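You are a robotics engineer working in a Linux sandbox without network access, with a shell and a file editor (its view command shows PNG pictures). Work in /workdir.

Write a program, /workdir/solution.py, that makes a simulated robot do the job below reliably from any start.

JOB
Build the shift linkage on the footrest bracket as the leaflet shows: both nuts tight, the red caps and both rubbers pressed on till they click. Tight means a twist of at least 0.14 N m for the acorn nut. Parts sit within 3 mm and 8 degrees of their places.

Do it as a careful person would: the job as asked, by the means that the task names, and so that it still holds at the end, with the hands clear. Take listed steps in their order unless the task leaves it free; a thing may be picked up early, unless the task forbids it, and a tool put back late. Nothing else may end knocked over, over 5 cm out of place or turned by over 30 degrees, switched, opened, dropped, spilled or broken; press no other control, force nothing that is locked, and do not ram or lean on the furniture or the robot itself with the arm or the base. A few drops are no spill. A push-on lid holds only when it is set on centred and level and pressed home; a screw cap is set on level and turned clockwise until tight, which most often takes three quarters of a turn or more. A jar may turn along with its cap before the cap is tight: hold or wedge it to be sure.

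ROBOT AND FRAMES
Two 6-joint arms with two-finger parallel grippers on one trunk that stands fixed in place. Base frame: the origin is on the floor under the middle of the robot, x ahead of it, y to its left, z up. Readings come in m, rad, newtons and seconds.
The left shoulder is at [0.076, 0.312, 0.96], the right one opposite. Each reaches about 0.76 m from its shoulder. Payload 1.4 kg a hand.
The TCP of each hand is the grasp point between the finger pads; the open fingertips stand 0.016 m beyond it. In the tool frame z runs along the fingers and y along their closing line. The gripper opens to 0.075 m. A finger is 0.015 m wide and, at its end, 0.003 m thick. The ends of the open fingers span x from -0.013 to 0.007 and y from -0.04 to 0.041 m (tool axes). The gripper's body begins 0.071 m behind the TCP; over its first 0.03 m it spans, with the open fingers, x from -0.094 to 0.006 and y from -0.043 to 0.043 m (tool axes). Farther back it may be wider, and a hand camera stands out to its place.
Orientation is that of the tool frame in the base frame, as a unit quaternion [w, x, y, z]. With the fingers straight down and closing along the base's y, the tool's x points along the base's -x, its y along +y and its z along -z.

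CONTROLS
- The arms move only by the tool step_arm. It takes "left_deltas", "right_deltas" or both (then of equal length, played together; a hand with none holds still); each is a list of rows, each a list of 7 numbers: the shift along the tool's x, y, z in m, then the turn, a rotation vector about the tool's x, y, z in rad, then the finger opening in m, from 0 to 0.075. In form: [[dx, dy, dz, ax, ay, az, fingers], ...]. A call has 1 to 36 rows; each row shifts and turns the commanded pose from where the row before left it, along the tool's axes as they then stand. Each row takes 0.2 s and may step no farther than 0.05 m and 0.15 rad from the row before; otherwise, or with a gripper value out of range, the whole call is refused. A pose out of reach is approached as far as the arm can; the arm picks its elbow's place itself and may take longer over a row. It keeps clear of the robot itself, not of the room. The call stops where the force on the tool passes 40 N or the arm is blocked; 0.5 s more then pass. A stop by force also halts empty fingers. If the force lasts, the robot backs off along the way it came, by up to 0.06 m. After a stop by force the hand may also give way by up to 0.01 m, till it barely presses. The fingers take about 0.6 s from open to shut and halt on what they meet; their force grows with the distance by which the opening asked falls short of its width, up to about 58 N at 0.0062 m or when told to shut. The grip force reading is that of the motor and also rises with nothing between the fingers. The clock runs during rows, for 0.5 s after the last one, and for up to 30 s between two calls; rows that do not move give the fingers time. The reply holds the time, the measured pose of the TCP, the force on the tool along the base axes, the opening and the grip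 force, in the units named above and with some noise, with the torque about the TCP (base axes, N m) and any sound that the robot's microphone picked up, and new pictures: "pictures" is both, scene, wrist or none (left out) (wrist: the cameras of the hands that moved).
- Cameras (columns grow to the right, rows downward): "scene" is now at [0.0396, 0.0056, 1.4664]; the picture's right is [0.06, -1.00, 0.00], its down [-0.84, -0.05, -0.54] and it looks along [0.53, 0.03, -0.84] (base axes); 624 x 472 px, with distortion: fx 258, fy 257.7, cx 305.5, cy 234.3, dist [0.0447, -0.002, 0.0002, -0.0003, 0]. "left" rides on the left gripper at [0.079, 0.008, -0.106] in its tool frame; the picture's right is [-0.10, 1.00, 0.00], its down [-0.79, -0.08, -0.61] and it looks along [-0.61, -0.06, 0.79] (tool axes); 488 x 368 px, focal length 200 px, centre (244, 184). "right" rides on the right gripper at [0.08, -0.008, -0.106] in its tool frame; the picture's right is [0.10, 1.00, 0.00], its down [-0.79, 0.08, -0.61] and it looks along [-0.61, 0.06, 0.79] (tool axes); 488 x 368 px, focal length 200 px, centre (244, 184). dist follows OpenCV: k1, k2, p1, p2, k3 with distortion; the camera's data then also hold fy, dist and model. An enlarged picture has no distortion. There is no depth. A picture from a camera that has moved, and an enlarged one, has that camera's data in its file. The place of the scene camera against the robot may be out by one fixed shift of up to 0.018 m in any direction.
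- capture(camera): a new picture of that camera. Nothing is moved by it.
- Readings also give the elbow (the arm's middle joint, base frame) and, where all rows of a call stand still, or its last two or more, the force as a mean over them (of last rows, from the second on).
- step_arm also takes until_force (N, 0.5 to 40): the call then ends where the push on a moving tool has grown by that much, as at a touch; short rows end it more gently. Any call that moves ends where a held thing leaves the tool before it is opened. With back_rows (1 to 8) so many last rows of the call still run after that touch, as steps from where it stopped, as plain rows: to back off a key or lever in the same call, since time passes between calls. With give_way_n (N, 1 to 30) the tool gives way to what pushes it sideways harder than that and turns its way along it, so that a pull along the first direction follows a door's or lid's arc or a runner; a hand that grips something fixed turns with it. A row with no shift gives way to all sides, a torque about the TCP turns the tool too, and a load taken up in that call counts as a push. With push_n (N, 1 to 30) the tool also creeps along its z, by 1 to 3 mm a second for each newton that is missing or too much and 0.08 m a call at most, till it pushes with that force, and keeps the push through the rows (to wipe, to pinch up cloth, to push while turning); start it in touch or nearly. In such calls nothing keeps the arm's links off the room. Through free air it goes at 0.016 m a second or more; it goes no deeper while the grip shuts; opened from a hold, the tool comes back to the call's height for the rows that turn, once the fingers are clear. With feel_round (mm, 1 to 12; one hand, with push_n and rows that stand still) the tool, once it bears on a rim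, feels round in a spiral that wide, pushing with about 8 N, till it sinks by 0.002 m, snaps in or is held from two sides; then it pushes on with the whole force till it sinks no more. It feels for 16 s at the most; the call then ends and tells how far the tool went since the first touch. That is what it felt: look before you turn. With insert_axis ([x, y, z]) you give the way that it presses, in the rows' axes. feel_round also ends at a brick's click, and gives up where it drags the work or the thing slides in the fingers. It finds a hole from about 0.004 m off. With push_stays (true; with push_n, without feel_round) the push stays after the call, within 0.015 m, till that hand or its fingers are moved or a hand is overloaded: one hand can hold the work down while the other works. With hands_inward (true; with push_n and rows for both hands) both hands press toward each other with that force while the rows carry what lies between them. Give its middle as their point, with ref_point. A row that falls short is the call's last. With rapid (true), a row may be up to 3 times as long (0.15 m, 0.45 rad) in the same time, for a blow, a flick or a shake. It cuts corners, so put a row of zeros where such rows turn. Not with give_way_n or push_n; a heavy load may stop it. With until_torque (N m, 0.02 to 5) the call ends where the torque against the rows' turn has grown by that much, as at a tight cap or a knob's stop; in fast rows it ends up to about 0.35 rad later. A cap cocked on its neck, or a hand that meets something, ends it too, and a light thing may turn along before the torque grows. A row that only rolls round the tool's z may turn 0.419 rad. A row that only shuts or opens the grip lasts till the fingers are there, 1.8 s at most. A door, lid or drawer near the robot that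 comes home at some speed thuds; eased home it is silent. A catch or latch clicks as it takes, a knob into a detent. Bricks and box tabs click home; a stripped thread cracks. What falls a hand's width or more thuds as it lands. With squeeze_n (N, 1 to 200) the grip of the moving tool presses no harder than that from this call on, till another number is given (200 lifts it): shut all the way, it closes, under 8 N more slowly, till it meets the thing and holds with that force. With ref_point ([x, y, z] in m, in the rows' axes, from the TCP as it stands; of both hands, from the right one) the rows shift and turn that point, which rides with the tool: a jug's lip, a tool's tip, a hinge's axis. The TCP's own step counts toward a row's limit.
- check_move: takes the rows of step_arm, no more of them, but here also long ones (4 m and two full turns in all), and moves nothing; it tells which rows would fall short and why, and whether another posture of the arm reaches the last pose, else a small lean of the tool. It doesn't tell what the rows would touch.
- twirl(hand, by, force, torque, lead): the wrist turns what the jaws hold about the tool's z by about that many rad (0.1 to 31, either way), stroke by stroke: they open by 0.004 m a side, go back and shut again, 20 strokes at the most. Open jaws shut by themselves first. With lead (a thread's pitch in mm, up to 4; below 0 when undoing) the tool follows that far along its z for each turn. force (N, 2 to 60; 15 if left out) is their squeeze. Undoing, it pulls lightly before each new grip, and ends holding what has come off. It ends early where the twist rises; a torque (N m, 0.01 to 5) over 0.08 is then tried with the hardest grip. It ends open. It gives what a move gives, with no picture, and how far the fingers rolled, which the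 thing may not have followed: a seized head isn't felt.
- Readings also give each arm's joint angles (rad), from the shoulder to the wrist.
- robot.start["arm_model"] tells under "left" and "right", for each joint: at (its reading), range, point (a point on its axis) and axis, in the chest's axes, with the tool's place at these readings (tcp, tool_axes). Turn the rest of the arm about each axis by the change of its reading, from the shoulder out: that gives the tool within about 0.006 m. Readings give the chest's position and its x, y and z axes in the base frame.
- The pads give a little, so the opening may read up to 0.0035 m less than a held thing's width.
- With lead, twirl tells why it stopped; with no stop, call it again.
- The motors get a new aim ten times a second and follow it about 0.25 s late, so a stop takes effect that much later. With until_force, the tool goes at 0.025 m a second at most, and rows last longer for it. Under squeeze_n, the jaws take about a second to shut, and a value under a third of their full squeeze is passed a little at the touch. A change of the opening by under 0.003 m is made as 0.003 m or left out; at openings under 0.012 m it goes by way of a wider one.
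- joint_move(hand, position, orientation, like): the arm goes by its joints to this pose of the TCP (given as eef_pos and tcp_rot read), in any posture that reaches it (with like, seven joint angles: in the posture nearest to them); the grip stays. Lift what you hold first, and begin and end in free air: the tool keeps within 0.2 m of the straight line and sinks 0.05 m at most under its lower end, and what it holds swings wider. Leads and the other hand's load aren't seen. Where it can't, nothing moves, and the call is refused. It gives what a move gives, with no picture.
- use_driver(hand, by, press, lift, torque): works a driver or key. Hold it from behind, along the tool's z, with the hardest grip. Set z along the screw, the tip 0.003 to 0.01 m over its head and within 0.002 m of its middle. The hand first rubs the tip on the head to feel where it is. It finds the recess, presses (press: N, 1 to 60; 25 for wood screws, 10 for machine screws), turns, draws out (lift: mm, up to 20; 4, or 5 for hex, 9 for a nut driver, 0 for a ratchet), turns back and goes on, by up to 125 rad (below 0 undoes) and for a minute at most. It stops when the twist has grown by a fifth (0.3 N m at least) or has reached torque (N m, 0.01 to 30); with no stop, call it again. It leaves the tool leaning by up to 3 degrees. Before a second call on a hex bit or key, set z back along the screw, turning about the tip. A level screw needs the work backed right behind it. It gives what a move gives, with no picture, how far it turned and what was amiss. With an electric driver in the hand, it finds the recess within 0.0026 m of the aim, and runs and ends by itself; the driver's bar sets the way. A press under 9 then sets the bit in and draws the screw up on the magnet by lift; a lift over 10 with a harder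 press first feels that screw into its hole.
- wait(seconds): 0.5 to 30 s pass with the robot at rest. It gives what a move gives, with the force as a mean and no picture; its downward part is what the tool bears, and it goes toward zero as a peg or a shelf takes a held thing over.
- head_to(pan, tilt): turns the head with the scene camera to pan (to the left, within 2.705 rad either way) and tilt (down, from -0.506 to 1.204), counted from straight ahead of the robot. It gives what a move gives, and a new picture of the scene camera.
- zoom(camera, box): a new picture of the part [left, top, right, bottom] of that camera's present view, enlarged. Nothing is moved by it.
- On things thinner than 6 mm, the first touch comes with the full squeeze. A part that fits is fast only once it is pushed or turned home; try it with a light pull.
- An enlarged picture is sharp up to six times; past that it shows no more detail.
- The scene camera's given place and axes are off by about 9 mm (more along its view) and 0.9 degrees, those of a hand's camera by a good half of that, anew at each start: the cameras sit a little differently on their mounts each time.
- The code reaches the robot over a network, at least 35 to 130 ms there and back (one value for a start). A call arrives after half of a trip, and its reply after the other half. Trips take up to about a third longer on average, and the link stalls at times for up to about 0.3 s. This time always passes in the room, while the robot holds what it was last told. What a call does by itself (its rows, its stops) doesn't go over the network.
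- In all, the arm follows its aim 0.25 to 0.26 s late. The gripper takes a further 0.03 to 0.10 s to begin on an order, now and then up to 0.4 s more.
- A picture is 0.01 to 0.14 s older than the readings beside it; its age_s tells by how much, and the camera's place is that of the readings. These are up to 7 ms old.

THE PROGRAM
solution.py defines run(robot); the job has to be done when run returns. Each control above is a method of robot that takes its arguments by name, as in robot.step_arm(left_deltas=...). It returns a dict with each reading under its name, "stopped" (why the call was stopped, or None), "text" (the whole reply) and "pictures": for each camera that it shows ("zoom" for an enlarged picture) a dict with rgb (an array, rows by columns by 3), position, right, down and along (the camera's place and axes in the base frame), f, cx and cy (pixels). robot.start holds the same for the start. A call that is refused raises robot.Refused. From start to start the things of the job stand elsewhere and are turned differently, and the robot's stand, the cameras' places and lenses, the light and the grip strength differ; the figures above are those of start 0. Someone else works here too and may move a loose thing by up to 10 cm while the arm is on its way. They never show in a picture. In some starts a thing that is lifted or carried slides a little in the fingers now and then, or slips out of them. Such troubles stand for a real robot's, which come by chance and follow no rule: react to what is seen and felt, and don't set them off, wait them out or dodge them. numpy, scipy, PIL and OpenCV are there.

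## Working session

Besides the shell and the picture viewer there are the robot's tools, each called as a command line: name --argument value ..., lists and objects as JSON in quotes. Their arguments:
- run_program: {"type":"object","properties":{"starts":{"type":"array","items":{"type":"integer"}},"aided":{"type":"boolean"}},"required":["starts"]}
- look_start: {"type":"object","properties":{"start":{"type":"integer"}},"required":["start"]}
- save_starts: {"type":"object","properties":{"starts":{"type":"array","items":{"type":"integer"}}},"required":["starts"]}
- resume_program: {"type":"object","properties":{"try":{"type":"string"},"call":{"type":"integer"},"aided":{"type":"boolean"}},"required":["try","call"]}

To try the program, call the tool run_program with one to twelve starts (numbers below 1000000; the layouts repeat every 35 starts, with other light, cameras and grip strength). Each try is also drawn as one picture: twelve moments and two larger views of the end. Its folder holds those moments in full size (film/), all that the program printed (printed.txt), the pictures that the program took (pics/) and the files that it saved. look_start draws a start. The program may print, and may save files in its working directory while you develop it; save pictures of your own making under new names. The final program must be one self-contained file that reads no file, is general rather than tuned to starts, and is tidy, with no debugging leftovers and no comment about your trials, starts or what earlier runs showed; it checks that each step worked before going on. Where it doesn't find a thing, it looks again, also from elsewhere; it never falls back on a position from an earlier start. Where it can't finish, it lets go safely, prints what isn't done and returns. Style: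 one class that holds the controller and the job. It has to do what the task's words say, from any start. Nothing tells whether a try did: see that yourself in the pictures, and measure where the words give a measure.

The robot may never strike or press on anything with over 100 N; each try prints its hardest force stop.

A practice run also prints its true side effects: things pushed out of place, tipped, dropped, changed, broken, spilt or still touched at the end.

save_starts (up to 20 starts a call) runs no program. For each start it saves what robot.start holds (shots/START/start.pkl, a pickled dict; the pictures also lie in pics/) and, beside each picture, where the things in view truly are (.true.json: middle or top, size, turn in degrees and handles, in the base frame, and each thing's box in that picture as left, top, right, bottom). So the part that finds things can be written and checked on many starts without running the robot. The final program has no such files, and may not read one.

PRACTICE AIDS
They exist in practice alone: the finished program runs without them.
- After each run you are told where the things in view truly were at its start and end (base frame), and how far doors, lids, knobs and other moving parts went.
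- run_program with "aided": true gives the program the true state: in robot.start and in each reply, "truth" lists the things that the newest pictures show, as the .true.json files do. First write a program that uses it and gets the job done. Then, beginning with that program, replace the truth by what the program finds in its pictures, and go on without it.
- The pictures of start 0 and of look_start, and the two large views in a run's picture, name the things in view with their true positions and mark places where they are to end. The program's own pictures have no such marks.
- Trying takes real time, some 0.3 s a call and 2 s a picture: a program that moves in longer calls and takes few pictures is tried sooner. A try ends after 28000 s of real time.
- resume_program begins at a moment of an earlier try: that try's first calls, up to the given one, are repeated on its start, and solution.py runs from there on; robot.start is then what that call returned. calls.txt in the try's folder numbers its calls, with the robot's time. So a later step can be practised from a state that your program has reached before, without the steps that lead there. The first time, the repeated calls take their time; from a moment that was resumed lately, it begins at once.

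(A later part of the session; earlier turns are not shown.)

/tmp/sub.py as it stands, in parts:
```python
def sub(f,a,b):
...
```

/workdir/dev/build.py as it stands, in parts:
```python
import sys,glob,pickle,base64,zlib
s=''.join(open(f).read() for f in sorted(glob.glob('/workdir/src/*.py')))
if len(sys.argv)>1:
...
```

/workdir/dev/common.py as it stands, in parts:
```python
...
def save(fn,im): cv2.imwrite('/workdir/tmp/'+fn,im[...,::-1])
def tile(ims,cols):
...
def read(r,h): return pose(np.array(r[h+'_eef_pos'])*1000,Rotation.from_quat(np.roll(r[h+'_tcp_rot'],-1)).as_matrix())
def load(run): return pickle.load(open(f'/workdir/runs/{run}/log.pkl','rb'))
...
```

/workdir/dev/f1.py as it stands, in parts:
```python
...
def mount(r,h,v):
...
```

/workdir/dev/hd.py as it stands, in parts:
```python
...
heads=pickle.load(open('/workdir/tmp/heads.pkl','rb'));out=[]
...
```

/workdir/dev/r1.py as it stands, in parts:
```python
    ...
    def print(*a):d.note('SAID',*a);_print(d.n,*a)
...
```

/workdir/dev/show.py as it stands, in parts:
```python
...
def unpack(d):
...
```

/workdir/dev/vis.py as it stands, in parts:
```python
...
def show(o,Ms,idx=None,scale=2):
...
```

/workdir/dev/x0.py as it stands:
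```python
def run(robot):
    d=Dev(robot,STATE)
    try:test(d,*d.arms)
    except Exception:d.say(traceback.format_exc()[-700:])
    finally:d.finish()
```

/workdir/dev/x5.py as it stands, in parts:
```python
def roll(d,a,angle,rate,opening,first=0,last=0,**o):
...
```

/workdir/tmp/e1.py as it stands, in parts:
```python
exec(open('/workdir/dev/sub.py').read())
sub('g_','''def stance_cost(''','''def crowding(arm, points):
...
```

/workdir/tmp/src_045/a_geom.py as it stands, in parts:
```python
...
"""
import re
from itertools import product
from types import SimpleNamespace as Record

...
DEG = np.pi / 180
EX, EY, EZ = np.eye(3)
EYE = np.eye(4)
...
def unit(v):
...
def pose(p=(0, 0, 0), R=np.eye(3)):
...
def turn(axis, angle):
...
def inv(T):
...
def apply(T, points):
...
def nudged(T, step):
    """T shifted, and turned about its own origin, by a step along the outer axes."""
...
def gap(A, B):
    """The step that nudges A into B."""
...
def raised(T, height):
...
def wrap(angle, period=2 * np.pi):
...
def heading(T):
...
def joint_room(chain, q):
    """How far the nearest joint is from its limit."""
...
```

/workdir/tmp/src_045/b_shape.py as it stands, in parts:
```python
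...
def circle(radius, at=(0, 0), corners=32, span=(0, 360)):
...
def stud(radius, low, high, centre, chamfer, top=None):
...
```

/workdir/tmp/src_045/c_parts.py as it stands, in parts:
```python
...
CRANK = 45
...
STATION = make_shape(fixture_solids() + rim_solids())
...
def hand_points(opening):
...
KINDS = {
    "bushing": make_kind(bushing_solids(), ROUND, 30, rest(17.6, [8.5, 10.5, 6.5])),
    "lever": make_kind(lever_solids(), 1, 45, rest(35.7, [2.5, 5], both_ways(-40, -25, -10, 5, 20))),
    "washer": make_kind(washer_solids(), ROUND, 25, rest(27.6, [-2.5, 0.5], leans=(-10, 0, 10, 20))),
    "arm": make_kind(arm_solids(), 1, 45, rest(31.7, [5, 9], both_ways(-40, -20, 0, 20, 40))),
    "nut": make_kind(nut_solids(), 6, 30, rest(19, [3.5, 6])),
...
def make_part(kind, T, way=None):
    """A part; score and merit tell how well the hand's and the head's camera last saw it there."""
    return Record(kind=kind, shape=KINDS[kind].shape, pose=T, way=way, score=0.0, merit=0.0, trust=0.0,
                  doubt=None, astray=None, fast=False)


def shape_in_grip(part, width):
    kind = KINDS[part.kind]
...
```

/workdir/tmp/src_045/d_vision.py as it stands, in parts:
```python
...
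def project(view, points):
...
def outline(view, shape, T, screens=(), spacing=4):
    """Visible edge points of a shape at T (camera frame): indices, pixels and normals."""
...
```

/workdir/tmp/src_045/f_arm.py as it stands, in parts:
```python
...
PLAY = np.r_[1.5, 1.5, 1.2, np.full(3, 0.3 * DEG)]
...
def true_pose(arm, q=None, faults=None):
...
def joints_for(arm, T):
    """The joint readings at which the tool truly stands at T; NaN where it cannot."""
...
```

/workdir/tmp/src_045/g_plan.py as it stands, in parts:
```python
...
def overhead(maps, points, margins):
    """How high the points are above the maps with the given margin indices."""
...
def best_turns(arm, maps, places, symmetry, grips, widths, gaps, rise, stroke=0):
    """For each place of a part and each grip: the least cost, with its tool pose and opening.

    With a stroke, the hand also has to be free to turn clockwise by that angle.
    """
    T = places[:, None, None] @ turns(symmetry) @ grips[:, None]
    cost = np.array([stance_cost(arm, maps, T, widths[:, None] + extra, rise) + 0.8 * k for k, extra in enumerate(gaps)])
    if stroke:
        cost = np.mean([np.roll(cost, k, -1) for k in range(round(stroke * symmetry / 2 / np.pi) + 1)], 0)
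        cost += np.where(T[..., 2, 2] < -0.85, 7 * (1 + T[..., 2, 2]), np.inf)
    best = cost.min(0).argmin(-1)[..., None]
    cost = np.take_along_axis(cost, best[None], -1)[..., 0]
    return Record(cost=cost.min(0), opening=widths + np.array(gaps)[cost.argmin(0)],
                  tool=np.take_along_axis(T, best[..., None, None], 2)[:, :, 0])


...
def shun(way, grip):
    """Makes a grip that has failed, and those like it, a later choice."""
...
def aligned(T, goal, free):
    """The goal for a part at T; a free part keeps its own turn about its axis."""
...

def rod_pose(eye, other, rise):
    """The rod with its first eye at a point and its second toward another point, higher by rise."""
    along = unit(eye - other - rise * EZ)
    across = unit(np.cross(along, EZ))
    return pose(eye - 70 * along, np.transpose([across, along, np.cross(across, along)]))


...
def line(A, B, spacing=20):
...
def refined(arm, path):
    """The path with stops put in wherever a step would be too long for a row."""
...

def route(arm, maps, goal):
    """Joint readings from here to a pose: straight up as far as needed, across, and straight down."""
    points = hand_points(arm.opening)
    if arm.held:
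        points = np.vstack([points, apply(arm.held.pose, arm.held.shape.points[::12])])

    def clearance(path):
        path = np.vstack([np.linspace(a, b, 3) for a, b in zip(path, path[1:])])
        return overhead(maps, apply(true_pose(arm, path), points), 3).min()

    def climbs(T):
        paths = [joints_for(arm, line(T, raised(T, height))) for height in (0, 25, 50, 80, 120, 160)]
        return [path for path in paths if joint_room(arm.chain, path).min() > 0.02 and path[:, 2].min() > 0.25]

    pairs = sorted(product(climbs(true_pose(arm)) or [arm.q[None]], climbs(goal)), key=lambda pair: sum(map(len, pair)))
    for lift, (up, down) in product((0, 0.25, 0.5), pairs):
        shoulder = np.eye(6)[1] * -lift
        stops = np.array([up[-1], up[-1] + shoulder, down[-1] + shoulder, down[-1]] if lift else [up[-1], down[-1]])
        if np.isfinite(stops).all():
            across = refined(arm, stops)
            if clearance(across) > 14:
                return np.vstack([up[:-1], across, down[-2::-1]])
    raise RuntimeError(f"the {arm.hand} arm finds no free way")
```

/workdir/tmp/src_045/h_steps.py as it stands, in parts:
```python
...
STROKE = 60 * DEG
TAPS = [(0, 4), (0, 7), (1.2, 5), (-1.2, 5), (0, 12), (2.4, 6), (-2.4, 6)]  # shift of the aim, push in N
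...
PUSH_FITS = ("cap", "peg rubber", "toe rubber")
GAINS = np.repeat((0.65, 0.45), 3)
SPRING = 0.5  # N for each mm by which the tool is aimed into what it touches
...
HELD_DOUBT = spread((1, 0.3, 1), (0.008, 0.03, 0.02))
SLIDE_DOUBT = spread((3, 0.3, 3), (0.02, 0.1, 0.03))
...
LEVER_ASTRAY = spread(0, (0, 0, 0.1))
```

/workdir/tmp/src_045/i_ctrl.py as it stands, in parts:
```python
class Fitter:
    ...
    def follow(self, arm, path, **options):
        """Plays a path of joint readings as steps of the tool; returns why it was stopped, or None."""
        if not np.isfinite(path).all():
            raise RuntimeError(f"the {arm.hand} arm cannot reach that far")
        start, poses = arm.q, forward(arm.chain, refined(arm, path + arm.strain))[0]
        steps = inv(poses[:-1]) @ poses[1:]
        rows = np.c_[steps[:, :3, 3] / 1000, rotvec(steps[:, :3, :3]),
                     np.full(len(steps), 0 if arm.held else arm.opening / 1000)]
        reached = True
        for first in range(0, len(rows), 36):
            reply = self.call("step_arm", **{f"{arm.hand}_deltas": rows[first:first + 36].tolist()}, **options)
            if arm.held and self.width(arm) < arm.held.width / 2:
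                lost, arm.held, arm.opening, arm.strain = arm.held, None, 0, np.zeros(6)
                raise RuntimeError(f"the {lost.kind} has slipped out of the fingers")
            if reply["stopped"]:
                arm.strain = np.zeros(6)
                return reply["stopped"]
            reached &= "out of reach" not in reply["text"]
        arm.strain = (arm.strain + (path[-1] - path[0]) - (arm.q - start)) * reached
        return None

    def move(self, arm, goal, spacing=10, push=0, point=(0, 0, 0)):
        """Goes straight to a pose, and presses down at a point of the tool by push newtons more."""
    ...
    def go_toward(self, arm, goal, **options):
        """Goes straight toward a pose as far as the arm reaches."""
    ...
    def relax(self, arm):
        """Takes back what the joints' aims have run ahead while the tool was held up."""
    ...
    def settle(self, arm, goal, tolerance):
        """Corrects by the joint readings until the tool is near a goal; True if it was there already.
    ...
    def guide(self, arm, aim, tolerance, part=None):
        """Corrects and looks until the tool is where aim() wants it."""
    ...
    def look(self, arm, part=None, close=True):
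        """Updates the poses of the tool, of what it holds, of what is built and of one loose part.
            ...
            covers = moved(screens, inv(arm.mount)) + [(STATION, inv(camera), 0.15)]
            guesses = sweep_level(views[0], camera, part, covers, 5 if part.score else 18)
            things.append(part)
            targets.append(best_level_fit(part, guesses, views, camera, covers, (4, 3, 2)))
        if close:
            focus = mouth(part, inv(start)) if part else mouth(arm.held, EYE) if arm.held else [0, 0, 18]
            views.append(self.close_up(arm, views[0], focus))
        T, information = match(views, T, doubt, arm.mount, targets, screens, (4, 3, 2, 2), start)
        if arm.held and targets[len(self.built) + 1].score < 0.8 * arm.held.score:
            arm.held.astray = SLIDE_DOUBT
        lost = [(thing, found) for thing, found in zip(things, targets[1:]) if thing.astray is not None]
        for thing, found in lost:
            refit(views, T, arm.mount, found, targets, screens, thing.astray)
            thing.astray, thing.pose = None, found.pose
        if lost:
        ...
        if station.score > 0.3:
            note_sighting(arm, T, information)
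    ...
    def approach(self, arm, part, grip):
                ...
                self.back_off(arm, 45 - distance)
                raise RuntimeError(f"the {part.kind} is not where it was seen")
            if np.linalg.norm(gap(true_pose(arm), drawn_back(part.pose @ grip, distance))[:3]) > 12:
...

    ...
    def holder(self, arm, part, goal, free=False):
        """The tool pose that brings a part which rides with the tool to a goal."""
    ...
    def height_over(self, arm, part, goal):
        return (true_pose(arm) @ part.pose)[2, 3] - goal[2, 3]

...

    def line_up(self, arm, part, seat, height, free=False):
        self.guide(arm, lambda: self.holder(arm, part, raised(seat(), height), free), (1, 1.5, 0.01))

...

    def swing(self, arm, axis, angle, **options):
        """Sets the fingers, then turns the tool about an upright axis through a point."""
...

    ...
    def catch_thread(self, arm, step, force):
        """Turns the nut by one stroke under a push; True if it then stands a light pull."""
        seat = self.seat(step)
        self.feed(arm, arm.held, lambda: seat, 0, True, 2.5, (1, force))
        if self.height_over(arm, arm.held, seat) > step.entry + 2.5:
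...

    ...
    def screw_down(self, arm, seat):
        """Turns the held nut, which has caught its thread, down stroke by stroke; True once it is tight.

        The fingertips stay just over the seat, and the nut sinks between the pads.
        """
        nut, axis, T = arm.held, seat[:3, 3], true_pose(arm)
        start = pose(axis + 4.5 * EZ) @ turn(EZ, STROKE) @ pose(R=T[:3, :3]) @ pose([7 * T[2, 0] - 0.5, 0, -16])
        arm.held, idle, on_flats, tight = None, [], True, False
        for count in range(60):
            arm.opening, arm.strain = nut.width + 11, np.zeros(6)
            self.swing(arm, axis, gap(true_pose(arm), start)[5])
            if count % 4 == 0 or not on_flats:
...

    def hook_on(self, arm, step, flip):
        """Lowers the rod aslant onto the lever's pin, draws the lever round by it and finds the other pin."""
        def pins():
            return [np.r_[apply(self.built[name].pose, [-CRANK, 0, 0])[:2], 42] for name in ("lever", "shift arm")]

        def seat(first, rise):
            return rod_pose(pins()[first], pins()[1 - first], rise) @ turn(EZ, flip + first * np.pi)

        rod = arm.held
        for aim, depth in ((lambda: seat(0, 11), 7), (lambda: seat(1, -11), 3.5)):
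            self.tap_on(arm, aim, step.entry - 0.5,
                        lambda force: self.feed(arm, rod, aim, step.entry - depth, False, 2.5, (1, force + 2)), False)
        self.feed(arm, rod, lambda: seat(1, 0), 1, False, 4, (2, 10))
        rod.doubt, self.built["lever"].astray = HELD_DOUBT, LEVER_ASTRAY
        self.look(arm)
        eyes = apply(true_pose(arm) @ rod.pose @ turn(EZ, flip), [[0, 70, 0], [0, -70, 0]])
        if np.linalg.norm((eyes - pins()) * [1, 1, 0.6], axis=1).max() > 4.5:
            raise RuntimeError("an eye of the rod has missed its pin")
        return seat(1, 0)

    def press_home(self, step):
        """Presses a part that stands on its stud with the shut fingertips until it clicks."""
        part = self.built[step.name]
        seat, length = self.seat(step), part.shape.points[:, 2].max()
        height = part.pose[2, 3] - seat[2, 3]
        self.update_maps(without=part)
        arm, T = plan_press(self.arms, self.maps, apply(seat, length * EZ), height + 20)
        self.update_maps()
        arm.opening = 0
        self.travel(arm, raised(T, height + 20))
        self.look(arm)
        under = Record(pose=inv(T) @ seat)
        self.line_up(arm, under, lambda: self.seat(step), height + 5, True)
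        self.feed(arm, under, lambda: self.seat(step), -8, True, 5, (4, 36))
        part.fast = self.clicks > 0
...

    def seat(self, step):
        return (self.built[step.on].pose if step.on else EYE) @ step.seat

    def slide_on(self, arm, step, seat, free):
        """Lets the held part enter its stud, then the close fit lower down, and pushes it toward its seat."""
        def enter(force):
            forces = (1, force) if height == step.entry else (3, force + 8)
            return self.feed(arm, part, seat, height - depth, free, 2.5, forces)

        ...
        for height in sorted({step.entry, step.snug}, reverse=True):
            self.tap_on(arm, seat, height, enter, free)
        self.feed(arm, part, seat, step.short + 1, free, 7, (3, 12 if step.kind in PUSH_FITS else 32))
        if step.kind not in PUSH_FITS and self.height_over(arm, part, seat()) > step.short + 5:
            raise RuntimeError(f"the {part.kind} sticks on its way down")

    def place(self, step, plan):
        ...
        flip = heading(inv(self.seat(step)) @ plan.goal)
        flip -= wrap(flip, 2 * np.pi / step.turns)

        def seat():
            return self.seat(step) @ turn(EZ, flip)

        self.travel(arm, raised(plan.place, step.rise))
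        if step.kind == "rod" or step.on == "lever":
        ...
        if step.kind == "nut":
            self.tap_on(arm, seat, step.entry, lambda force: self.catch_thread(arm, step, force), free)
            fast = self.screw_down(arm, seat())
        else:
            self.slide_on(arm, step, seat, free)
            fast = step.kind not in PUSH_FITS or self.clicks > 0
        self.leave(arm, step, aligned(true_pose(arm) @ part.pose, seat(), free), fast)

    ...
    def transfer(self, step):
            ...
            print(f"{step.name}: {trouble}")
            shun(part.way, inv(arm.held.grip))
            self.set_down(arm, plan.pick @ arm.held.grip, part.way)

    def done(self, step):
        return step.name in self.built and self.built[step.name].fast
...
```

```bash
cd /workdir && cat dev/sub.py && cat > tmp/ed1.py <<'EOF'
exec(open('/workdir/dev/sub.py').read())
# ---- tracks and lead point
sub('c_', '''    """A part; score and merit tell how well the hand's and the head's camera last saw it there."""
    return Record(kind=kind, shape=KINDS[kind].shape, pose=T, way=way, score=0.0, merit=0.0, trust=0.0,
                  doubt=None, astray=None, fast=False)''',
'''    """A part; score and merit tell how well the hand's and the head's camera last saw it there.

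    Its lead is the point that goes onto a stud.
    """
    return Record(kind=kind, shape=KINDS[kind].shape, pose=T, surveyed=T, way=way, lead=np.zeros(3),
                  score=0.0, merit=0.0, trust=0.0, doubt=None, astray=None, fast=False)''')
sub('g_', '''def rod_pose(eye, other, rise):
    """The rod with its first eye at a point and its second toward another point, higher by rise."""
    along = unit(eye - other - rise * EZ)''', '''def rod_pose(eye, other):
    """The rod with its first eye at a point and its second toward another point."""
    along = unit(eye - other)''')
sub('i_', '''        return (true_pose(arm) @ part.pose)[2, 3] - goal[2, 3]''',
 '''        return apply(true_pose(arm) @ part.pose, part.lead)[2] - apply(goal, part.lead)[2]''')
s=open('/workdir/src/i_ctrl.py').read()
a=s.index('    def line_up(');b=s.index('    def swing(')
s=s[:a]+'''    def line_up(self, arm, part, track, height, free=False):
        """Brings a part onto its track, which gives its pose for each height over its seat."""
        self.guide(arm, lambda: self.holder(arm, part, track(height), free), (1, 1.5, 0.01))

    def feed(self, arm, part, track, bottom, free, stride, forces):
        """Lowers a part along its track toward a height; False if it is held up.

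        Where it is held up, the push grows in steps of forces[0] to forces[1].
        """
        height, force = self.height_over(arm, part, track(0)), 0
        while height > bottom and force < forces[1] and not self.clicks:
            drop, push = (0, forces[0]) if force > 2 else (np.clip(height - bottom + 1, 2, stride), 0)
            here, lower = (self.holder(arm, part, track(level), free) for level in (height, height - drop))
            step = gap(here, lower) + gap(true_pose(arm), here) * GAINS
            self.move(arm, nudged(true_pose(arm), step), 3, push, apply(part.pose, part.lead))
            self.look(arm)
            before, height = height, self.height_over(arm, part, track(0))
            force = max(0, force + push + SPRING * (drop - before + height))
        return height <= bottom or self.clicks > 0

    def tap_on(self, arm, track, height, enter, free):
        """Lines the held part up over a stud's top and lets it enter.

        Where it meets the top instead, it is lifted and aimed nearer to or farther from the camera.
        """
        part = arm.held
        for shift, force in TAPS:
            T = true_pose(arm)
            sight = apply(T, part.pose[:3, 3]) - apply(T, arm.mount[:3, 3])
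            part.pose, part.doubt = pose(shift * unit(sight * [1, 1, 0]) @ T[:3, :3]) @ part.pose, None
            self.line_up(arm, part, track, height + 3.5, free)
            if enter(force):
                return
            self.relax(arm)
            self.move(arm, self.holder(arm, part, track(height + 6), free))
            part.doubt = HELD_DOUBT
            arm.doubt[24:, 24:] += np.diag(PLAY ** 2)
            self.look(arm)
        part.trust = -0.5
        raise RuntimeError(f"the {part.kind} does not go on")

'''+s[b:]
a=s.index('    def hook_on(');b=s.index('    def press_home(')
s=s[:a]+'''    def hook_on(self, arm, step, flip):
        """Lowers the rod aslant onto the lever's pin, draws the lever round by it and finds the other pin."""
        def pin(part, height):
            return np.r_[apply(part.pose, [-CRANK, 0, 0])[:2], 42 + height]

        def first(height):
            return rod_pose(pin(lever, height), pin(crank, height + 11)) @ turn(EZ, flip)

        def second(height):
            return rod_pose(pin(crank, height), pin(lever, min(height, hooked))) @ turn(EZ, flip + np.pi)

        def enter(force):
            return self.feed(arm, rod, track, bottom, False, 2.5, (1, force + 2))

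        rod, lever, crank, hooked = arm.held, self.built["lever"], self.built["shift arm"], 9.5
        for track, end, bottom in ((first, 70, hooked), (second, -70, step.entry - 3.5)):
            rod.lead = apply(turn(EZ, -flip), end * EY)
            self.tap_on(arm, track, step.entry - 0.5, enter, False)
            for _ in range(int(abs(heading(lever.pose)) / 0.1) if track is first else 0):
                lever.pose = lever.pose @ turn(EZ, -np.clip(heading(lever.pose), -0.1, 0.1))
                self.settle(arm, self.holder(arm, rod, first(hooked)), (2, 2, 0.02))
                self.look(arm)
        rod.lead = np.zeros(3)
        self.feed(arm, rod, second, 1, False, 4, (2, 10))
        lever.astray = LEVER_ASTRAY
        self.look(arm)
        if self.height_over(arm, rod, second(0)) > 5 or abs(heading(lever.pose)) > 8 * DEG:
            raise RuntimeError("an eye of the rod has missed its pin")
        return second(0)

'''+s[b:]
open('/workdir/src/i_ctrl.py','w').write(s)
sub('i_', 'self.feed(arm, arm.held, lambda: seat, 0, True, 2.5, (1, force))', 'self.feed(arm, arm.held, partial(raised, seat), 0, True, 2.5, (1, force))')
sub('a_', 'import re\n', 'import re\nfrom functools import partial\n')
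sub('i_', '''        under = Record(pose=inv(T) @ seat)
        self.line_up(arm, under, lambda: self.seat(step), height + 5, True)
        self.feed(arm, under, lambda: self.seat(step), -8, True, 5, (4, 36))''',
'''        under, track = make_part(part.kind, inv(T) @ seat), partial(self.seat, step)
        self.line_up(arm, under, track, height + 5, True)
        self.feed(arm, under, track, -8, True, 5, (4, 36))''')
sub('i_', '''    def seat(self, step):
        return (self.built[step.on].pose if step.on else EYE) @ step.seat

    def slide_on(self, arm, step, seat, free):''', '''    def seat(self, step, height=0, flip=0):
        return raised((self.built[step.on].pose if step.on else EYE) @ step.seat @ turn(EZ, flip), height)

    def slide_on(self, arm, step, track, free):''')
sub('i_', 'return self.feed(arm, part, seat, height - depth, free, 2.5, forces)', 'return self.feed(arm, part, track, height - depth, free, 2.5, forces)')
sub('i_', '''            self.tap_on(arm, seat, height, enter, free)
        self.feed(arm, part, seat, step.short + 1, free, 7, (3, 12 if step.kind in PUSH_FITS else 32))
        if step.kind not in PUSH_FITS and self.height_over(arm, part, seat()) > step.short + 5:''',
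'''            self.tap_on(arm, track, height, enter, free)
        self.feed(arm, part, track, step.short + 1, free, 7, (3, 12 if step.kind in PUSH_FITS else 32))
        if step.kind not in PUSH_FITS and self.height_over(arm, part, track(0)) > step.short + 5:''')
sub('i_', '''        flip -= wrap(flip, 2 * np.pi / step.turns)

        def seat():
            return self.seat(step) @ turn(EZ, flip)

''', '''        flip -= wrap(flip, 2 * np.pi / step.turns)
        track = partial(self.seat, step, flip=flip)
''')
sub('i_', '''            self.tap_on(arm, seat, step.entry, lambda force: self.catch_thread(arm, step, force), free)
            fast = self.screw_down(arm, seat())
        else:
            self.slide_on(arm, step, seat, free)''', '''            self.tap_on(arm, track, step.entry, partial(self.catch_thread, arm, step), free)
            fast = self.screw_down(arm, track(0))
        else:
            self.slide_on(arm, step, track, free)''')
sub('i_', 'aligned(true_pose(arm) @ part.pose, seat(), free), fast)', 'aligned(true_pose(arm) @ part.pose, track(0), free), fast)')
sub('i_', '''            shun(part.way, inv(arm.held.grip))
''', '''            shun(part.way, inv(arm.held.grip))
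            self.relax(arm)
            self.go_toward(arm, raised(true_pose(arm), 25))
''')
sub('i_', '''        if arm.held and targets[len(self.built) + 1].score < 0.8 * arm.held.score:
            arm.held.astray = SLIDE_DOUBT''', '''        pinned = arm.held and arm.held.kind == "rod" and arm.held.doubt is None
        if arm.held and not pinned and targets[len(self.built) + 1].score < 0.8 * arm.held.score:
            arm.held.astray = SLIDE_DOUBT''')
# ---- nut strokes
sub('i_', '''        The fingertips stay just over the seat, and the nut sinks between the pads.''', '''        The fingertips follow the nut down, and stay clear of what it is screwed against.''')
sub('i_', '''        start = pose(axis + 4.5 * EZ) @ turn(EZ, STROKE) @ pose(R=T[:3, :3]) @ pose([7 * T[2, 0] - 0.5, 0, -16])''',
'''        lowest = pose(axis) @ turn(EZ, STROKE) @ pose(R=T[:3, :3]) @ pose([7 * T[2, 0] - 0.5, 0, -16])''')
sub('i_', '''            arm.opening, arm.strain = nut.width + 11, np.zeros(6)
''', '''            start = raised(lowest, max(12.5 - count / 4, 5.5))
            arm.opening, arm.strain = nut.width + 11, np.zeros(6)
''')
sub('g_', '''        cost = np.mean([np.roll(cost, k, -1) for k in range(round(stroke * symmetry / 2 / np.pi) + 1)], 0)
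        cost += np.where(''', '''        passed = [np.roll(cost, k, -1) for k in range(round(stroke * symmetry / 2 / np.pi) + 1)]
        cost = (np.mean(passed, 0) + np.max(passed, 0)) / 2 + np.where(''')
# ---- route
s=open('/workdir/src/g_plan.py').read()
a=s.index('def route(')
s=s[:a]+'''def route(arm, maps, goal):
    """Joint readings from here to a pose: straight up as far as needed, across, and straight down.

    Where the arm cannot rise far enough, the way across may begin or end close over things.
    """
    points = hand_points(arm.opening)
    if arm.held:
        points = np.vstack([points, apply(arm.held.pose, arm.held.shape.points[::12])])

    def clearances(path):
        tools = true_pose(arm, np.vstack([np.linspace(a, b, 3) for a, b in zip(path, path[1:])]))
        heights = overhead(maps, apply(tools, points), 3).min(1)
        needed = [heights[end] + 0.6 * np.linalg.norm(tools[:, :3, 3] - tools[end, :3, 3], axis=1) for end in (0, -1)]
        return heights.min() - 14, (heights - np.minimum(np.min(needed, 0), 14)).min()

    def climbs(T):
        paths = [joints_for(arm, line(T, raised(T, height))) for height in (0, 25, 50, 80, 120, 160)]
        return [path for path in paths if joint_room(arm.chain, path).min() > 0.02 and path[:, 2].min() > 0.25]

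    pairs = sorted(product(climbs(true_pose(arm)) or [arm.q[None]], climbs(goal)), key=lambda pair: sum(map(len, pair)))
    close_ones = []
    for lift, (up, down) in product((0, 0.25, 0.5), pairs):
        shoulder = np.eye(6)[1] * -lift
        stops = np.array([up[-1], up[-1] + shoulder, down[-1] + shoulder, down[-1]] if lift else [up[-1], down[-1]])
        if np.isfinite(stops).all():
            across = refined(arm, stops)
            path, (spare, eased) = np.vstack([up[:-1], across, down[-2::-1]]), clearances(across)
            if spare > 0:
                return path
            if eased > -12:
                close_ones.append((spare + 5 * eased, path))
    if not close_ones:
        raise RuntimeError(f"the {arm.hand} arm finds no free way")
    return max(close_ones, key=lambda item: item[0])[1]
'''
open('/workdir/src/g_plan.py','w').write(s)
EOF
python3 tmp/ed1.py && tail -c 300 src/g_plan.py && head -5 src/h_steps.py && cat dev/common.py && cat dev/lk.py
```

```text
def sub(f,a,b):
    f=f if '/' in f else [x for x in __import__('glob').glob('/workdir/src/'+f+'*')][0]
    s=open(f).read();assert s.count(a)==1,(f,a,s.count(a));open(f,'w').write(s.replace(a,b))
s(across)
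            if spare > 0:
                return path
            if eased > -12:
                close_ones.append((spare + 5 * eased, path))
    if not close_ones:
        raise RuntimeError(f"the {arm.hand} arm finds no free way")
    return max(close_ones, key=lambda item: item[0])[1]
# ---------------------------------------------------------------- the job

def make_step(name, kind, on, seat, entry, snug=None, short=0, turns=None):
    """A part that goes down a stud to its seat, which is given in the frame of an earlier step's part.

import sys,pickle,glob,os,time,warnings
import numpy as np
np.set_printoptions(suppress=True,precision=2,linewidth=200)
def src(*names):
    for n in names: exec(compile(open(f'/workdir/src/{n}.py').read(),f'/workdir/src/{n}.py','exec'),globals())
def save(fn,im): cv2.imwrite('/workdir/tmp/'+fn,im[...,::-1])
def tile(ims,cols):
    h=max(i.shape[0] for i in ims);w=max(i.shape[1] for i in ims);rows=-(-len(ims)//cols)
    M=np.zeros((h*rows,w*cols,3),np.uint8)
    for k,i in enumerate(ims):M[k//cols*h:k//cols*h+i.shape[0],k%cols*w:k%cols*w+i.shape[1]]=i
    return M
def draw(v,items,scale=1.5):
    im=cv2.resize(v.rgb,None,fx=scale,fy=scale,interpolation=cv2.INTER_CUBIC)
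    for u,col in items:
        for p in u: cv2.circle(im,tuple(np.round(((p+.5)*scale-.5)*16).astype(int)),11,col,-1,cv2.LINE_AA,4)
    return im
def read(r,h): return pose(np.array(r[h+'_eef_pos'])*1000,Rotation.from_quat(np.roll(r[h+'_tcp_rot'],-1)).as_matrix())
def load(run): return pickle.load(open(f'/workdir/runs/{run}/log.pkl','rb'))
src('a_geom','b_shape','d_vision')
def plot(*ys,title='',size=(700,150)):
    im=np.full((size[1],size[0],3),255,np.uint8);lo=min(np.nanmin(y) for y in ys);hi=max(np.nanmax(y) for y in ys)+1e-9
    Y=lambda y:size[1]-8-(y-lo)/(hi-lo)*(size[1]-16)
    if lo<0<hi:cv2.line(im,(0,int(Y(0))),(size[0],int(Y(0))),(200,200,200))
    for y,c in zip(ys,[(0,0,220),(230,0,0),(0,150,0),(0,0,0),(200,120,0),(160,0,160)]):
        P=np.c_[np.linspace(45,size[0]-4,len(y)),Y(np.nan_to_num(np.array(y,float)))].round().astype(np.int32);cv2.polylines(im,[P],False,c,1,cv2.LINE_AA)
        for p in P:cv2.circle(im,tuple(p),1,c,-1)
    for t,o in((f'{hi:.2f}',(0,12)),(f'{lo:.2f}',(0,size[1]-4)),(title,(0,size[1]//2))):cv2.putText(im,t,o,0,.4,(0,0,0),1,cv2.LINE_AA)
    im[-1]=0;return im

def station_of(r):
    for t in r['truth']:
        if t['name']=='washer rest':return np.array(t['centre'])*1000-[-75,255,7]
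        if t['name']=='shift rod':return np.array(t['centre'])*1000-[120,-10,20]
# lk.py RUN a b : compact trace: one line per look with the moves before it
import sys,re,glob
run,a,b=sys.argv[1],int(sys.argv[2]),int(sys.argv[3]);mv=[];F=at=''
def c(s):return s.replace('-0.0','0').replace('0.0','0') if 0 else ' '.join('0' if abs(float(x))<.05 else x for x in s.split())
for l in open(sorted(glob.glob(f'/workdir/runs/{run}*/log.txt'))[0]):
    m=re.match(r' *(\d+) +(.*)',l)
    if not m or not a<=int(m[1])<=b or 'CHECKP' in l:continue
    n,l=m[1],m[2]
    if m:=re.match(r'step . \d+ cmd \[(.*?)\] at \[(.*?)\] F \[(.*?)\] T \[.*?\] w (\S+)(.*)',l):
        mv.append(f'{float(m[1].split()[2]):.0f}'+(m[5].strip() and ' '+m[5].strip()[:70]));F=' '.join(f'{float(x):.0f}' for x in m[3].split())+' w'+m[4];at=m[2]
    elif l.startswith('look'):
        o=f"{n} dz {','.join(mv)} F {F} sc{l[8:12]}";mv=[]
        if m:=re.search(r'held (\S+) slid \[(.*?)\] at \[(.*?)\] tilt \[(.*?)\] yaw (\S+)( TRUE .*)?',l):o+=f" h{m[1]} [{c(m[3])}] t[{c(m[4])}] y{m[5]}"+(f" sl[{c(m[2])}]" if 's' in sys.argv[4:] else '')+(m[6] or '').replace('.0','').replace('TRUE','T')
        else:o+=f' tcp[{at}]'+re.sub(r'.*?\]','',l,count=1)
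        print(o)
    else:print(n,l[:170])
```

```bash
cd /workdir && sed -i "s#^s=''.join(open(f).read() for f in sorted(glob.glob('/workdir/src/\*.py')))#s='\\\\n\\\\n\\\\n'.join(open(f).read().strip('\\\\n') for f in sorted(glob.glob('/workdir/src/*.py')))+'\\\\n'#" dev/build.py && head -3 dev/build.py && for d in runs/0[3-4]*; do [ -f $d/log.txt ] && echo "$(basename $d) picks $(grep -c PICK $d/log.txt) $(grep -E 'slipped' $d/log.txt | sed -E 's/SAID [^:]*: the//; s/has slipped out of the fingers//' | tr '\n' ';') $(grep -E 'not where' $d/log.txt | sed -E 's/SAID [^:]*: the//; s/is not where it was seen/moved/' | tr '\n' ';')"; done | awk '$3>3'; cat tmp/t5.py
```

```text
import sys,glob,pickle,base64,zlib
s='\n\n\n'.join(open(f).read().strip('\n') for f in sorted(glob.glob('/workdir/src/*.py')))+'\n'
if len(sys.argv)>1:
038_start1 picks 4   411 the nut moved;
039_start1 picks 6  1220 the peg rubber moved;1236 the peg rubber moved;1260 the peg rubber moved;
041_start0 picks 14   522  nut moved;
041_start2 picks 8  
041_start3 picks 14   331  arm moved;
041_start5 picks 7  
042_start10 picks 13  1162  peg rubber moved;
042_start11 picks 14  192  lever ; 
042_start2 picks 15  1176  cap moved;
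042_start4 picks 21   152  lever moved; 171  lever moved;1312  cap moved;1338  cap moved;1357  cap moved;1373  cap moved;1398  cap moved;1414  cap moved;1430  cap moved;1448  cap moved;1464  cap moved;1480  cap moved;
042_start5 picks 13  
042_start6 picks 8 1015  nut ; 
042_start8 picks 16 1347  peg rubber ; 
042_start9 picks 5  310  arm ;  326  arm moved;
043_start10 picks 8  
043_start12 picks 9   116 cap the cap moved;
043_start7 picks 9   236 nut the nut moved;
045_start13 picks 6   421  nut moved;
045_start14 picks 12   288  arm moved;
045_start4 picks 10  333  arm ; 
045_start6 picks 8  
045_start8 picks 9  
045_start9 picks 8   74  bushing ;  655  nut moved; 699  nut moved;
exec(open('/workdir/dev/common.py').read());src('c_parts')
from scipy.spatial import ConvexHull
for k,K in KINDS.items():
    sh=K.shape;w=[ConvexHull(s.corners).volume for s in sh.solids];m=np.average([s.middle for s in sh.solids],0,w)
    E=ConvexHull(np.vstack([s.corners for s in sh.solids])).equations;N,h=E[:,:3],-(E@np.r_[m,1])
    out=((m+h[:,None]*N)@N.T+E[:,3]).max(1);o=[]
    for i in np.argsort(h):
        if out[i]<0.01 and all((abs(np.arccos(np.clip(N[i,2],-1,1))-np.arccos(np.clip(n[2],-1,1)))>.25 if K.symmetry>2 else N[i]@n<.9) for n,_ in o):o.append((N[i],h[i]))
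    print(k,m.round(1),[(n.round(2).tolist(),round(float(x),1)) for n,x in o])
```

```bash
cd /workdir && sed -i 's/print(k,m.round(1),.*/print(k,m.round(1),[(round(np.arccos(np.clip(-n[2],-1,1))\/DEG),round(-np.arctan2(n[1],n[0])\/DEG),round(float(x),1)) for n,x in o])/' tmp/t5.py && python3 tmp/t5.py; cat dev/fp.py; ls runs/04[345]*/heads.pkl; python3 - <<'EOF'
import pickle,glob,numpy as np
for r in ['043_start7','043_start10','043_start12','045_start12','042_start6','042_start9','045_start4','045_start9','042_start11']:
    try:H=pickle.load(open(f'/workdir/runs/{r}/heads.pkl','rb'))
    except Exception as e:print(r,e);continue
    h=H[-1];print(r,len(H),[x['n'] for x in H][-6:],[(t['name'][-5:],(np.array(t['centre'])*1000-h['S']).round().tolist(),t['tilt'],t['yaw']) for t in h['things'] if t['tilt']>4 and 'rubber' not in t['name'] and 'leaf' not in t['name']])
EOF
```

```text
bushing [-0.  -0.   6.4] [(0, 0, 6.4), (180, -180, 9.4), (113, -73, 11.9)]
lever [ 21.8 -12.2   7.8] [(0, 180, 7.8), (90, 104, 11.8), (90, -61, 17.9), (139, -87, 22.2), (90, -169, 75.2)]
washer [ 0.  -0.   1.5] [(180, -180, 1.4), (0, 0, 1.5), (90, 152, 13.8)]
arm [-17.1   0.    8.9] [(0, 0, 8.9), (90, 101, 12.8), (90, -101, 12.8), (166, 6, 17.0)]
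nut [-0.   0.   7.9] [(0, 180, 7.9), (90, -150, 9.5), (125, -113, 10.5), (151, 172, 10.8), (166, -82, 10.9)]
rod [-0.  0.  4.] [(0, 0, 4.0), (180, 180, 4.0), (90, 180, 8.9), (90, 0, 8.9)]
cap [-0.   0.   6.3] [(0, 0, 6.3), (90, 84, 7.5), (160, -174, 7.5), (180, 0, 7.7)]
peg rubber [-0.  -0.  41.7] [(90, 23, 16.8), (0, -180, 41.7), (180, 0, 45.6)]
toe rubber [-0.   0.  20.4] [(90, 172, 10.9), (0, 0, 20.4), (180, 180, 22.7)]
# fp.py k [runs]: survey on stored head views
exec(open('/workdir/dev/show.py').read().split("if __name__")[0]);src('e_find','f_arm','g_plan','h_steps','i_ctrl')
exec(open('/workdir/dev/truth.py').read().split('def from_truth')[0])
if len(sys.argv)>2:
    HH=[]
    for d in sorted(sum([glob.glob(f'/workdir/runs/{r}*/heads.pkl') for r in sys.argv[2:]],[])):
        h=pickle.load(open(d,'rb'));HH+=[dict(x,name=d.split('/')[-2]+f":{x['n']}") for i,x in enumerate(h) if i==1 or len(x['built'])>=9]
else:HH=pickle.load(open('/workdir/tmp/H.pkl','rb'))
for H in HH[int(sys.argv[1])::2]:
    t0=time.time();F=Fitter.__new__(Fitter);F.head=H['head'];F.empty_spots=[];F.built={n:make_part(k,T) for n,(k,T) in H['built'].items()}
    F.loose=[];F.arms=[];F.head_views=lambda:[unpack(v) for v in H['views']];F.survey();T=truth_parts(H['things'],H['S']);o=[]
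    for p in F.loose:
        m=p.shape.points.mean(0);t=min([t for t in T if t.kind==p.kind],key=lambda t:np.linalg.norm(apply(t.pose,m)-apply(p.pose,m)))
        e=np.linalg.norm(apply(t.pose,m)-apply(p.pose,m));a=np.arccos(np.clip(t.pose[:3,2]@p.pose[:3,2],-1,1)) if KINDS[p.kind].symmetry==ROUND else wrap(heading(t.pose)-heading(p.pose),2*np.pi/KINDS[p.kind].symmetry)
        bad=e>2.5 or abs(a)>6*DEG
        if bad or p.way.lying or p.merit<1:o.append(f'{p.kind[:3]} {p.merit:.2f}'+(f' t{p.trust:.2f}' if p.way.lying else '')+(f'({e:.0f}mm {a/DEG:.0f})' if bad else ''))
    print(H['name'][4:],len(F.loose)+len(F.built),f'{time.time()-t0:.0f}s',' '.join(o),flush=True)
runs/043_start10/heads.pkl
runs/043_start12/heads.pkl
runs/043_start7/heads.pkl
runs/045_start12/heads.pkl
runs/045_start13/heads.pkl
runs/045_start14/heads.pkl
runs/045_start15/heads.pkl
runs/045_start4/heads.pkl
runs/045_start6/heads.pkl
runs/045_start8/heads.pkl
runs/045_start9/heads.pkl
043_start7 3 [12, 20, 280] [('shing', [-132.0, 208.0, 12.0], 50, 46.0), ('t arm', [-40.0, -203.0, 13.0], 90, -93.0), ('t rod', [147.0, -9.0, 8.0], 35, -92.0), ('n nut', [-96.0, -206.0, 9.0], 90, 84.0), ('g cap', [-37.0, 253.0, 7.0], 180, 47.0), ('g cap', [-96.0, -318.0, 7.0], 90, -66.0)]
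043_start10 3 [12, 20, 285] [('asher', [-66.0, 256.0, 8.0], 33, -48.0), ('t arm', [-42.0, -186.0, 13.0], 90, -123.0), ('t rod', [146.0, -7.0, 8.0], 31, -90.0), ('n nut', [-88.0, -227.0, 9.0], 90, 32.0), ('g cap', [41.0, 205.0, 7.0], 88, 31.0), ('g cap', [-53.0, -271.0, 7.0], 88, 86.0)]
043_start12 3 [12, 20, 425] [('asher', [-54.0, 253.0, 9.0], 39, -63.0), ('t arm', [-40.0, -216.0, 13.0], 90, -60.0), ('t rod', [152.0, -7.0, 4.0], 180, -86.0), ('n nut', [-81.0, -229.0, 9.0], 90, 180.0), ('g cap', [-56.0, 217.0, 7.0], 88, -50.0)]
045_start12 13 [220, 228, 236, 244, 252, 260] [('lever', [75.0, 161.0, 13.0], 90, 108.0)]
042_start6 17 [1032, 1040, 1048, 1056, 1064, 1072] []
042_start9 15 [351, 359, 367, 375, 383, 391] [('t arm', [4.0, -182.0, 13.0], 90, -16.0)]
045_start4 20 [1183, 1191, 1199, 1207, 1215, 1223] []
045_start9 18 [724, 732, 740, 748, 756, 764] []
042_start11 16 [939, 1039, 1216, 1365, 1506, 1554] []
```

```bash
cd /workdir && cat dev/show.py && grep -E "SAID|SURVEY|TRUTH" runs/042_start6/log.txt | tail -22 | head -8 | cut -c1-200; python3 - <<'EOF'
exec(open('/workdir/dev/show.py').read().split("if __name__")[0])
ims=[]
for r in ['043_start7','043_start10','043_start12','045_start12','042_start9','042_start6']:
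    h=pickle.load(open(f'/workdir/runs/{r}/heads.pkl','rb'))[-1];V=[unpack(v) for v in h['views']][1:]
    for t in h['things']:
        if (t['tilt']>4 or r=='042_start6') and any(k in t['name'] for k in('bushing','t lever','t arm','nut','cap','t washer')):
            c=np.array(t['centre'])*1000-h['S'];P=apply(inv(h['head']),c)
            if r=='042_start6':
                print(t['name'],c.round(),t['tilt']);continue
            v=min(V,key=lambda v:np.linalg.norm(project(v,P)-v.size/2)) if 0 else None
            best=None
            for v in V:
                pass
            ims.append((r,t['name'],c))
print(len(ims))
EOF
```

```text
exec(open('/workdir/dev/common.py').read());src('c_parts')
def unpack(d):
    rgb=cv2.imdecode(d['jpg'],1);return make_view(dict(rgb=rgb,f=d['f'],cx=d['centre'][0]+.5,cy=d['centre'][1]+.5,position=[0,0,0],right=EX,down=EY,along=EZ))
def shape_of(k):return STATION if k=='station' else KINDS[k].shape
def overlay(l,vi,scale=1.25,dots=True):
    v=unpack(l['views'][vi]);M=l['mount'];C=moved(hand_screens(l['width']),inv(M))
    P=[(shape_of(k),inv(M if r else l['T']@M)@T,r) for k,T,r,_ in l['targets']]
    it=[(outline(v,s,T,C+[(a,b,.15) for a,b,_ in P if b is not T],spacing=6)[1],(255,0,255) if r else(0,255,0) if s is STATION else(0,255,255)) for s,T,r in P]
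    im=draw(v,it if dots else [],scale);cv2.putText(im,str(l['n']),(4,16),0,.6,(255,255,0),2);return im
if __name__=='__main__':
    L=pickle.load(open(f'/workdir/runs/{sys.argv[1]}/looks.pkl','rb'));ims=[]
    for a in sys.argv[2:]:
        n=int(a.strip('wr'));l=min(L,key=lambda l:abs(l['n']-n));ims.append(overlay(l,0 if 'w' in a else -1,1.25 if len(sys.argv)>6 else 1.6,'r' not in a))
    save('a.png',tile(ims,3 if len(ims)>4 else min(2,len(ims))))
1024 TRUTH bus[-5.0 40.0 34.0]t0 lev[9.0 30.0 54.0]t1 was[-5.0 40.0 43.0]t0 arm[-24.0 -99.0 42.0]t0 nut[-5.0 40.0 54.0]t0 nut[-5.0 -100.0 54.0]t0
1024 SAID shaft nut: no grip brings the nut to its place
1032 SURVEY rod 1.05 cap 1.83 cap 1.71 peg 1.74 t0.08 toe 1.58 t0.53 nut 0.92(291mm)
1032 TRUTH lev[9.0 30.0 54.0]t1 was[-5.0 40.0 43.0]t0 arm[-24.0 -99.0 42.0]t0 nut[-5.0 40.0 54.0]t0 nut[-5.0 -100.0 54.0]t0
1032 SAID shaft nut: no grip brings the nut to its place
1040 SURVEY rod 1.07 cap 1.82 cap 1.71 peg 1.75 t0.07 toe 1.60 t0.54 nut 0.87(292mm)
1040 TRUTH lev[9.0 30.0 54.0]t1 was[-5.0 40.0 43.0]t0 arm[-24.0 -99.0 42.0]t0 nut[-5.0 40.0 54.0]t0 nut[-5.0 -100.0 54.0]t0
1040 SAID shaft nut: no grip brings the nut to its place
shift lever [ 9. 30. 54.] 1
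thrust washer [-5. 40. 43.] 0
shift arm [-24. -99.  42.] 0
acorn nut [-5. 40. 54.] 0
acorn nut [  -5. -100.   54.] 0
rod retaining cap [189. 166.   3.] 0
rod retaining cap [   0. -373.    3.] 0
adjuster nut [ -29. -460.    8.] 0
16
```

```bash
cd /workdir && cat > tmp/t6.py <<'EOF'
exec(open('/workdir/dev/show.py').read().split("if __name__")[0])
ims=[]
for r in ['043_start7','043_start10','043_start12']:
    h=pickle.load(open(f'/workdir/runs/{r}/heads.pkl','rb'))[-1];V=[unpack(v) for v in h['views']][1:]
    for t in h['things']:
        if any(k in t['name'] for k in('bushing','acorn','g cap','t washer')):
            c=np.array(t['centre'])*1000-h['S'];P=apply(inv(h['head']),c)
            v=min(V,key=lambda v:np.linalg.norm(project(v,P)-v.size/2));u=project(v,P)
            im=cv2.resize(cv2.getRectSubPix(v.rgb,(64,64),tuple(map(float,u))),None,fx=3,fy=3,interpolation=cv2.INTER_CUBIC)
            cv2.putText(im,f"{r[9:]} t{t['tilt']}",(3,14),0,.5,(255,255,0),1);ims.append(im)
save('a.png',tile(ims,6))
EOF
python3 tmp/t6.py
```

```text
(no output)
```

View /workdir/tmp/a.png

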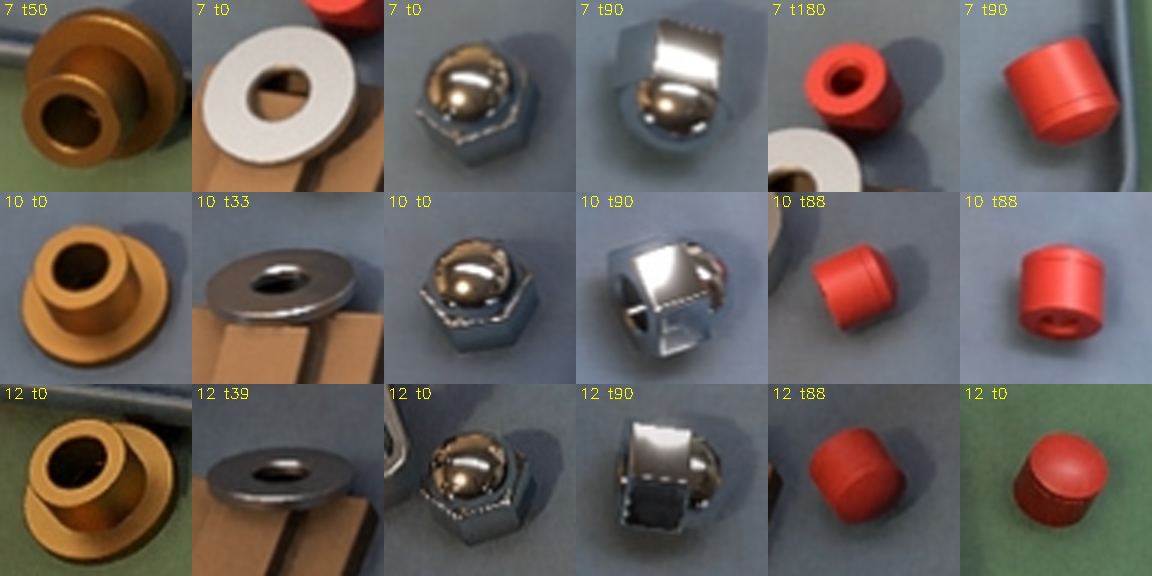

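```bash
cd /workdir && cat > tmp/t7.py <<'EOF'
exec(open('/workdir/dev/show.py').read().split("if __name__")[0])
ims=[]
for r,k in [('043_start10',0),('043_start10',-1),('045_start14',-1)]:
    h=pickle.load(open(f'/workdir/runs/{r}/heads.pkl','rb'))[k];V=[unpack(v) for v in h['views']][1:]
    P=apply(inv(h['head']),[-75,255,8]);v=min(V,key=lambda v:np.linalg.norm(project(v,P)-v.size/2));u=project(v,P)
    im=cv2.resize(cv2.getRectSubPix(v.rgb,(128,128),tuple(map(float,u))),None,fx=3,fy=3,interpolation=cv2.INTER_CUBIC)
    for p in outline(v,STATION,inv(h['head']))[1]:cv2.circle(im,tuple(((p-u+64)*3).round().astype(int)),1,(0,255,0),-1)
    ims.append(im);print([(t['name'],t.get('size'),(np.array(t['centre'])*1000-h['S']).round()) for t in h['things'] if 'washer' in t['name'] or 'rest' in t['name'][-4:]])
save('a.png',tile(ims,3))
EOF
python3 tmp/t7.py
```

```text
[('thrust washer', [0.028, 0.027, 0.003], array([-75., 255.,  15.])), ('washer rest', [0.04, 0.04, 0.014], array([-75., 255.,   7.]))]
[('thrust washer', [0.028, 0.027, 0.003], array([-66., 256.,   8.])), ('washer rest', [0.04, 0.04, 0.014], array([-90., 252.,   7.]))]
[('thrust washer', [0.028, 0.027, 0.003], array([-5., 41., 43.])), ('washer rest', [0.04, 0.04, 0.014], array([-75., 255.,   7.]))]
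```

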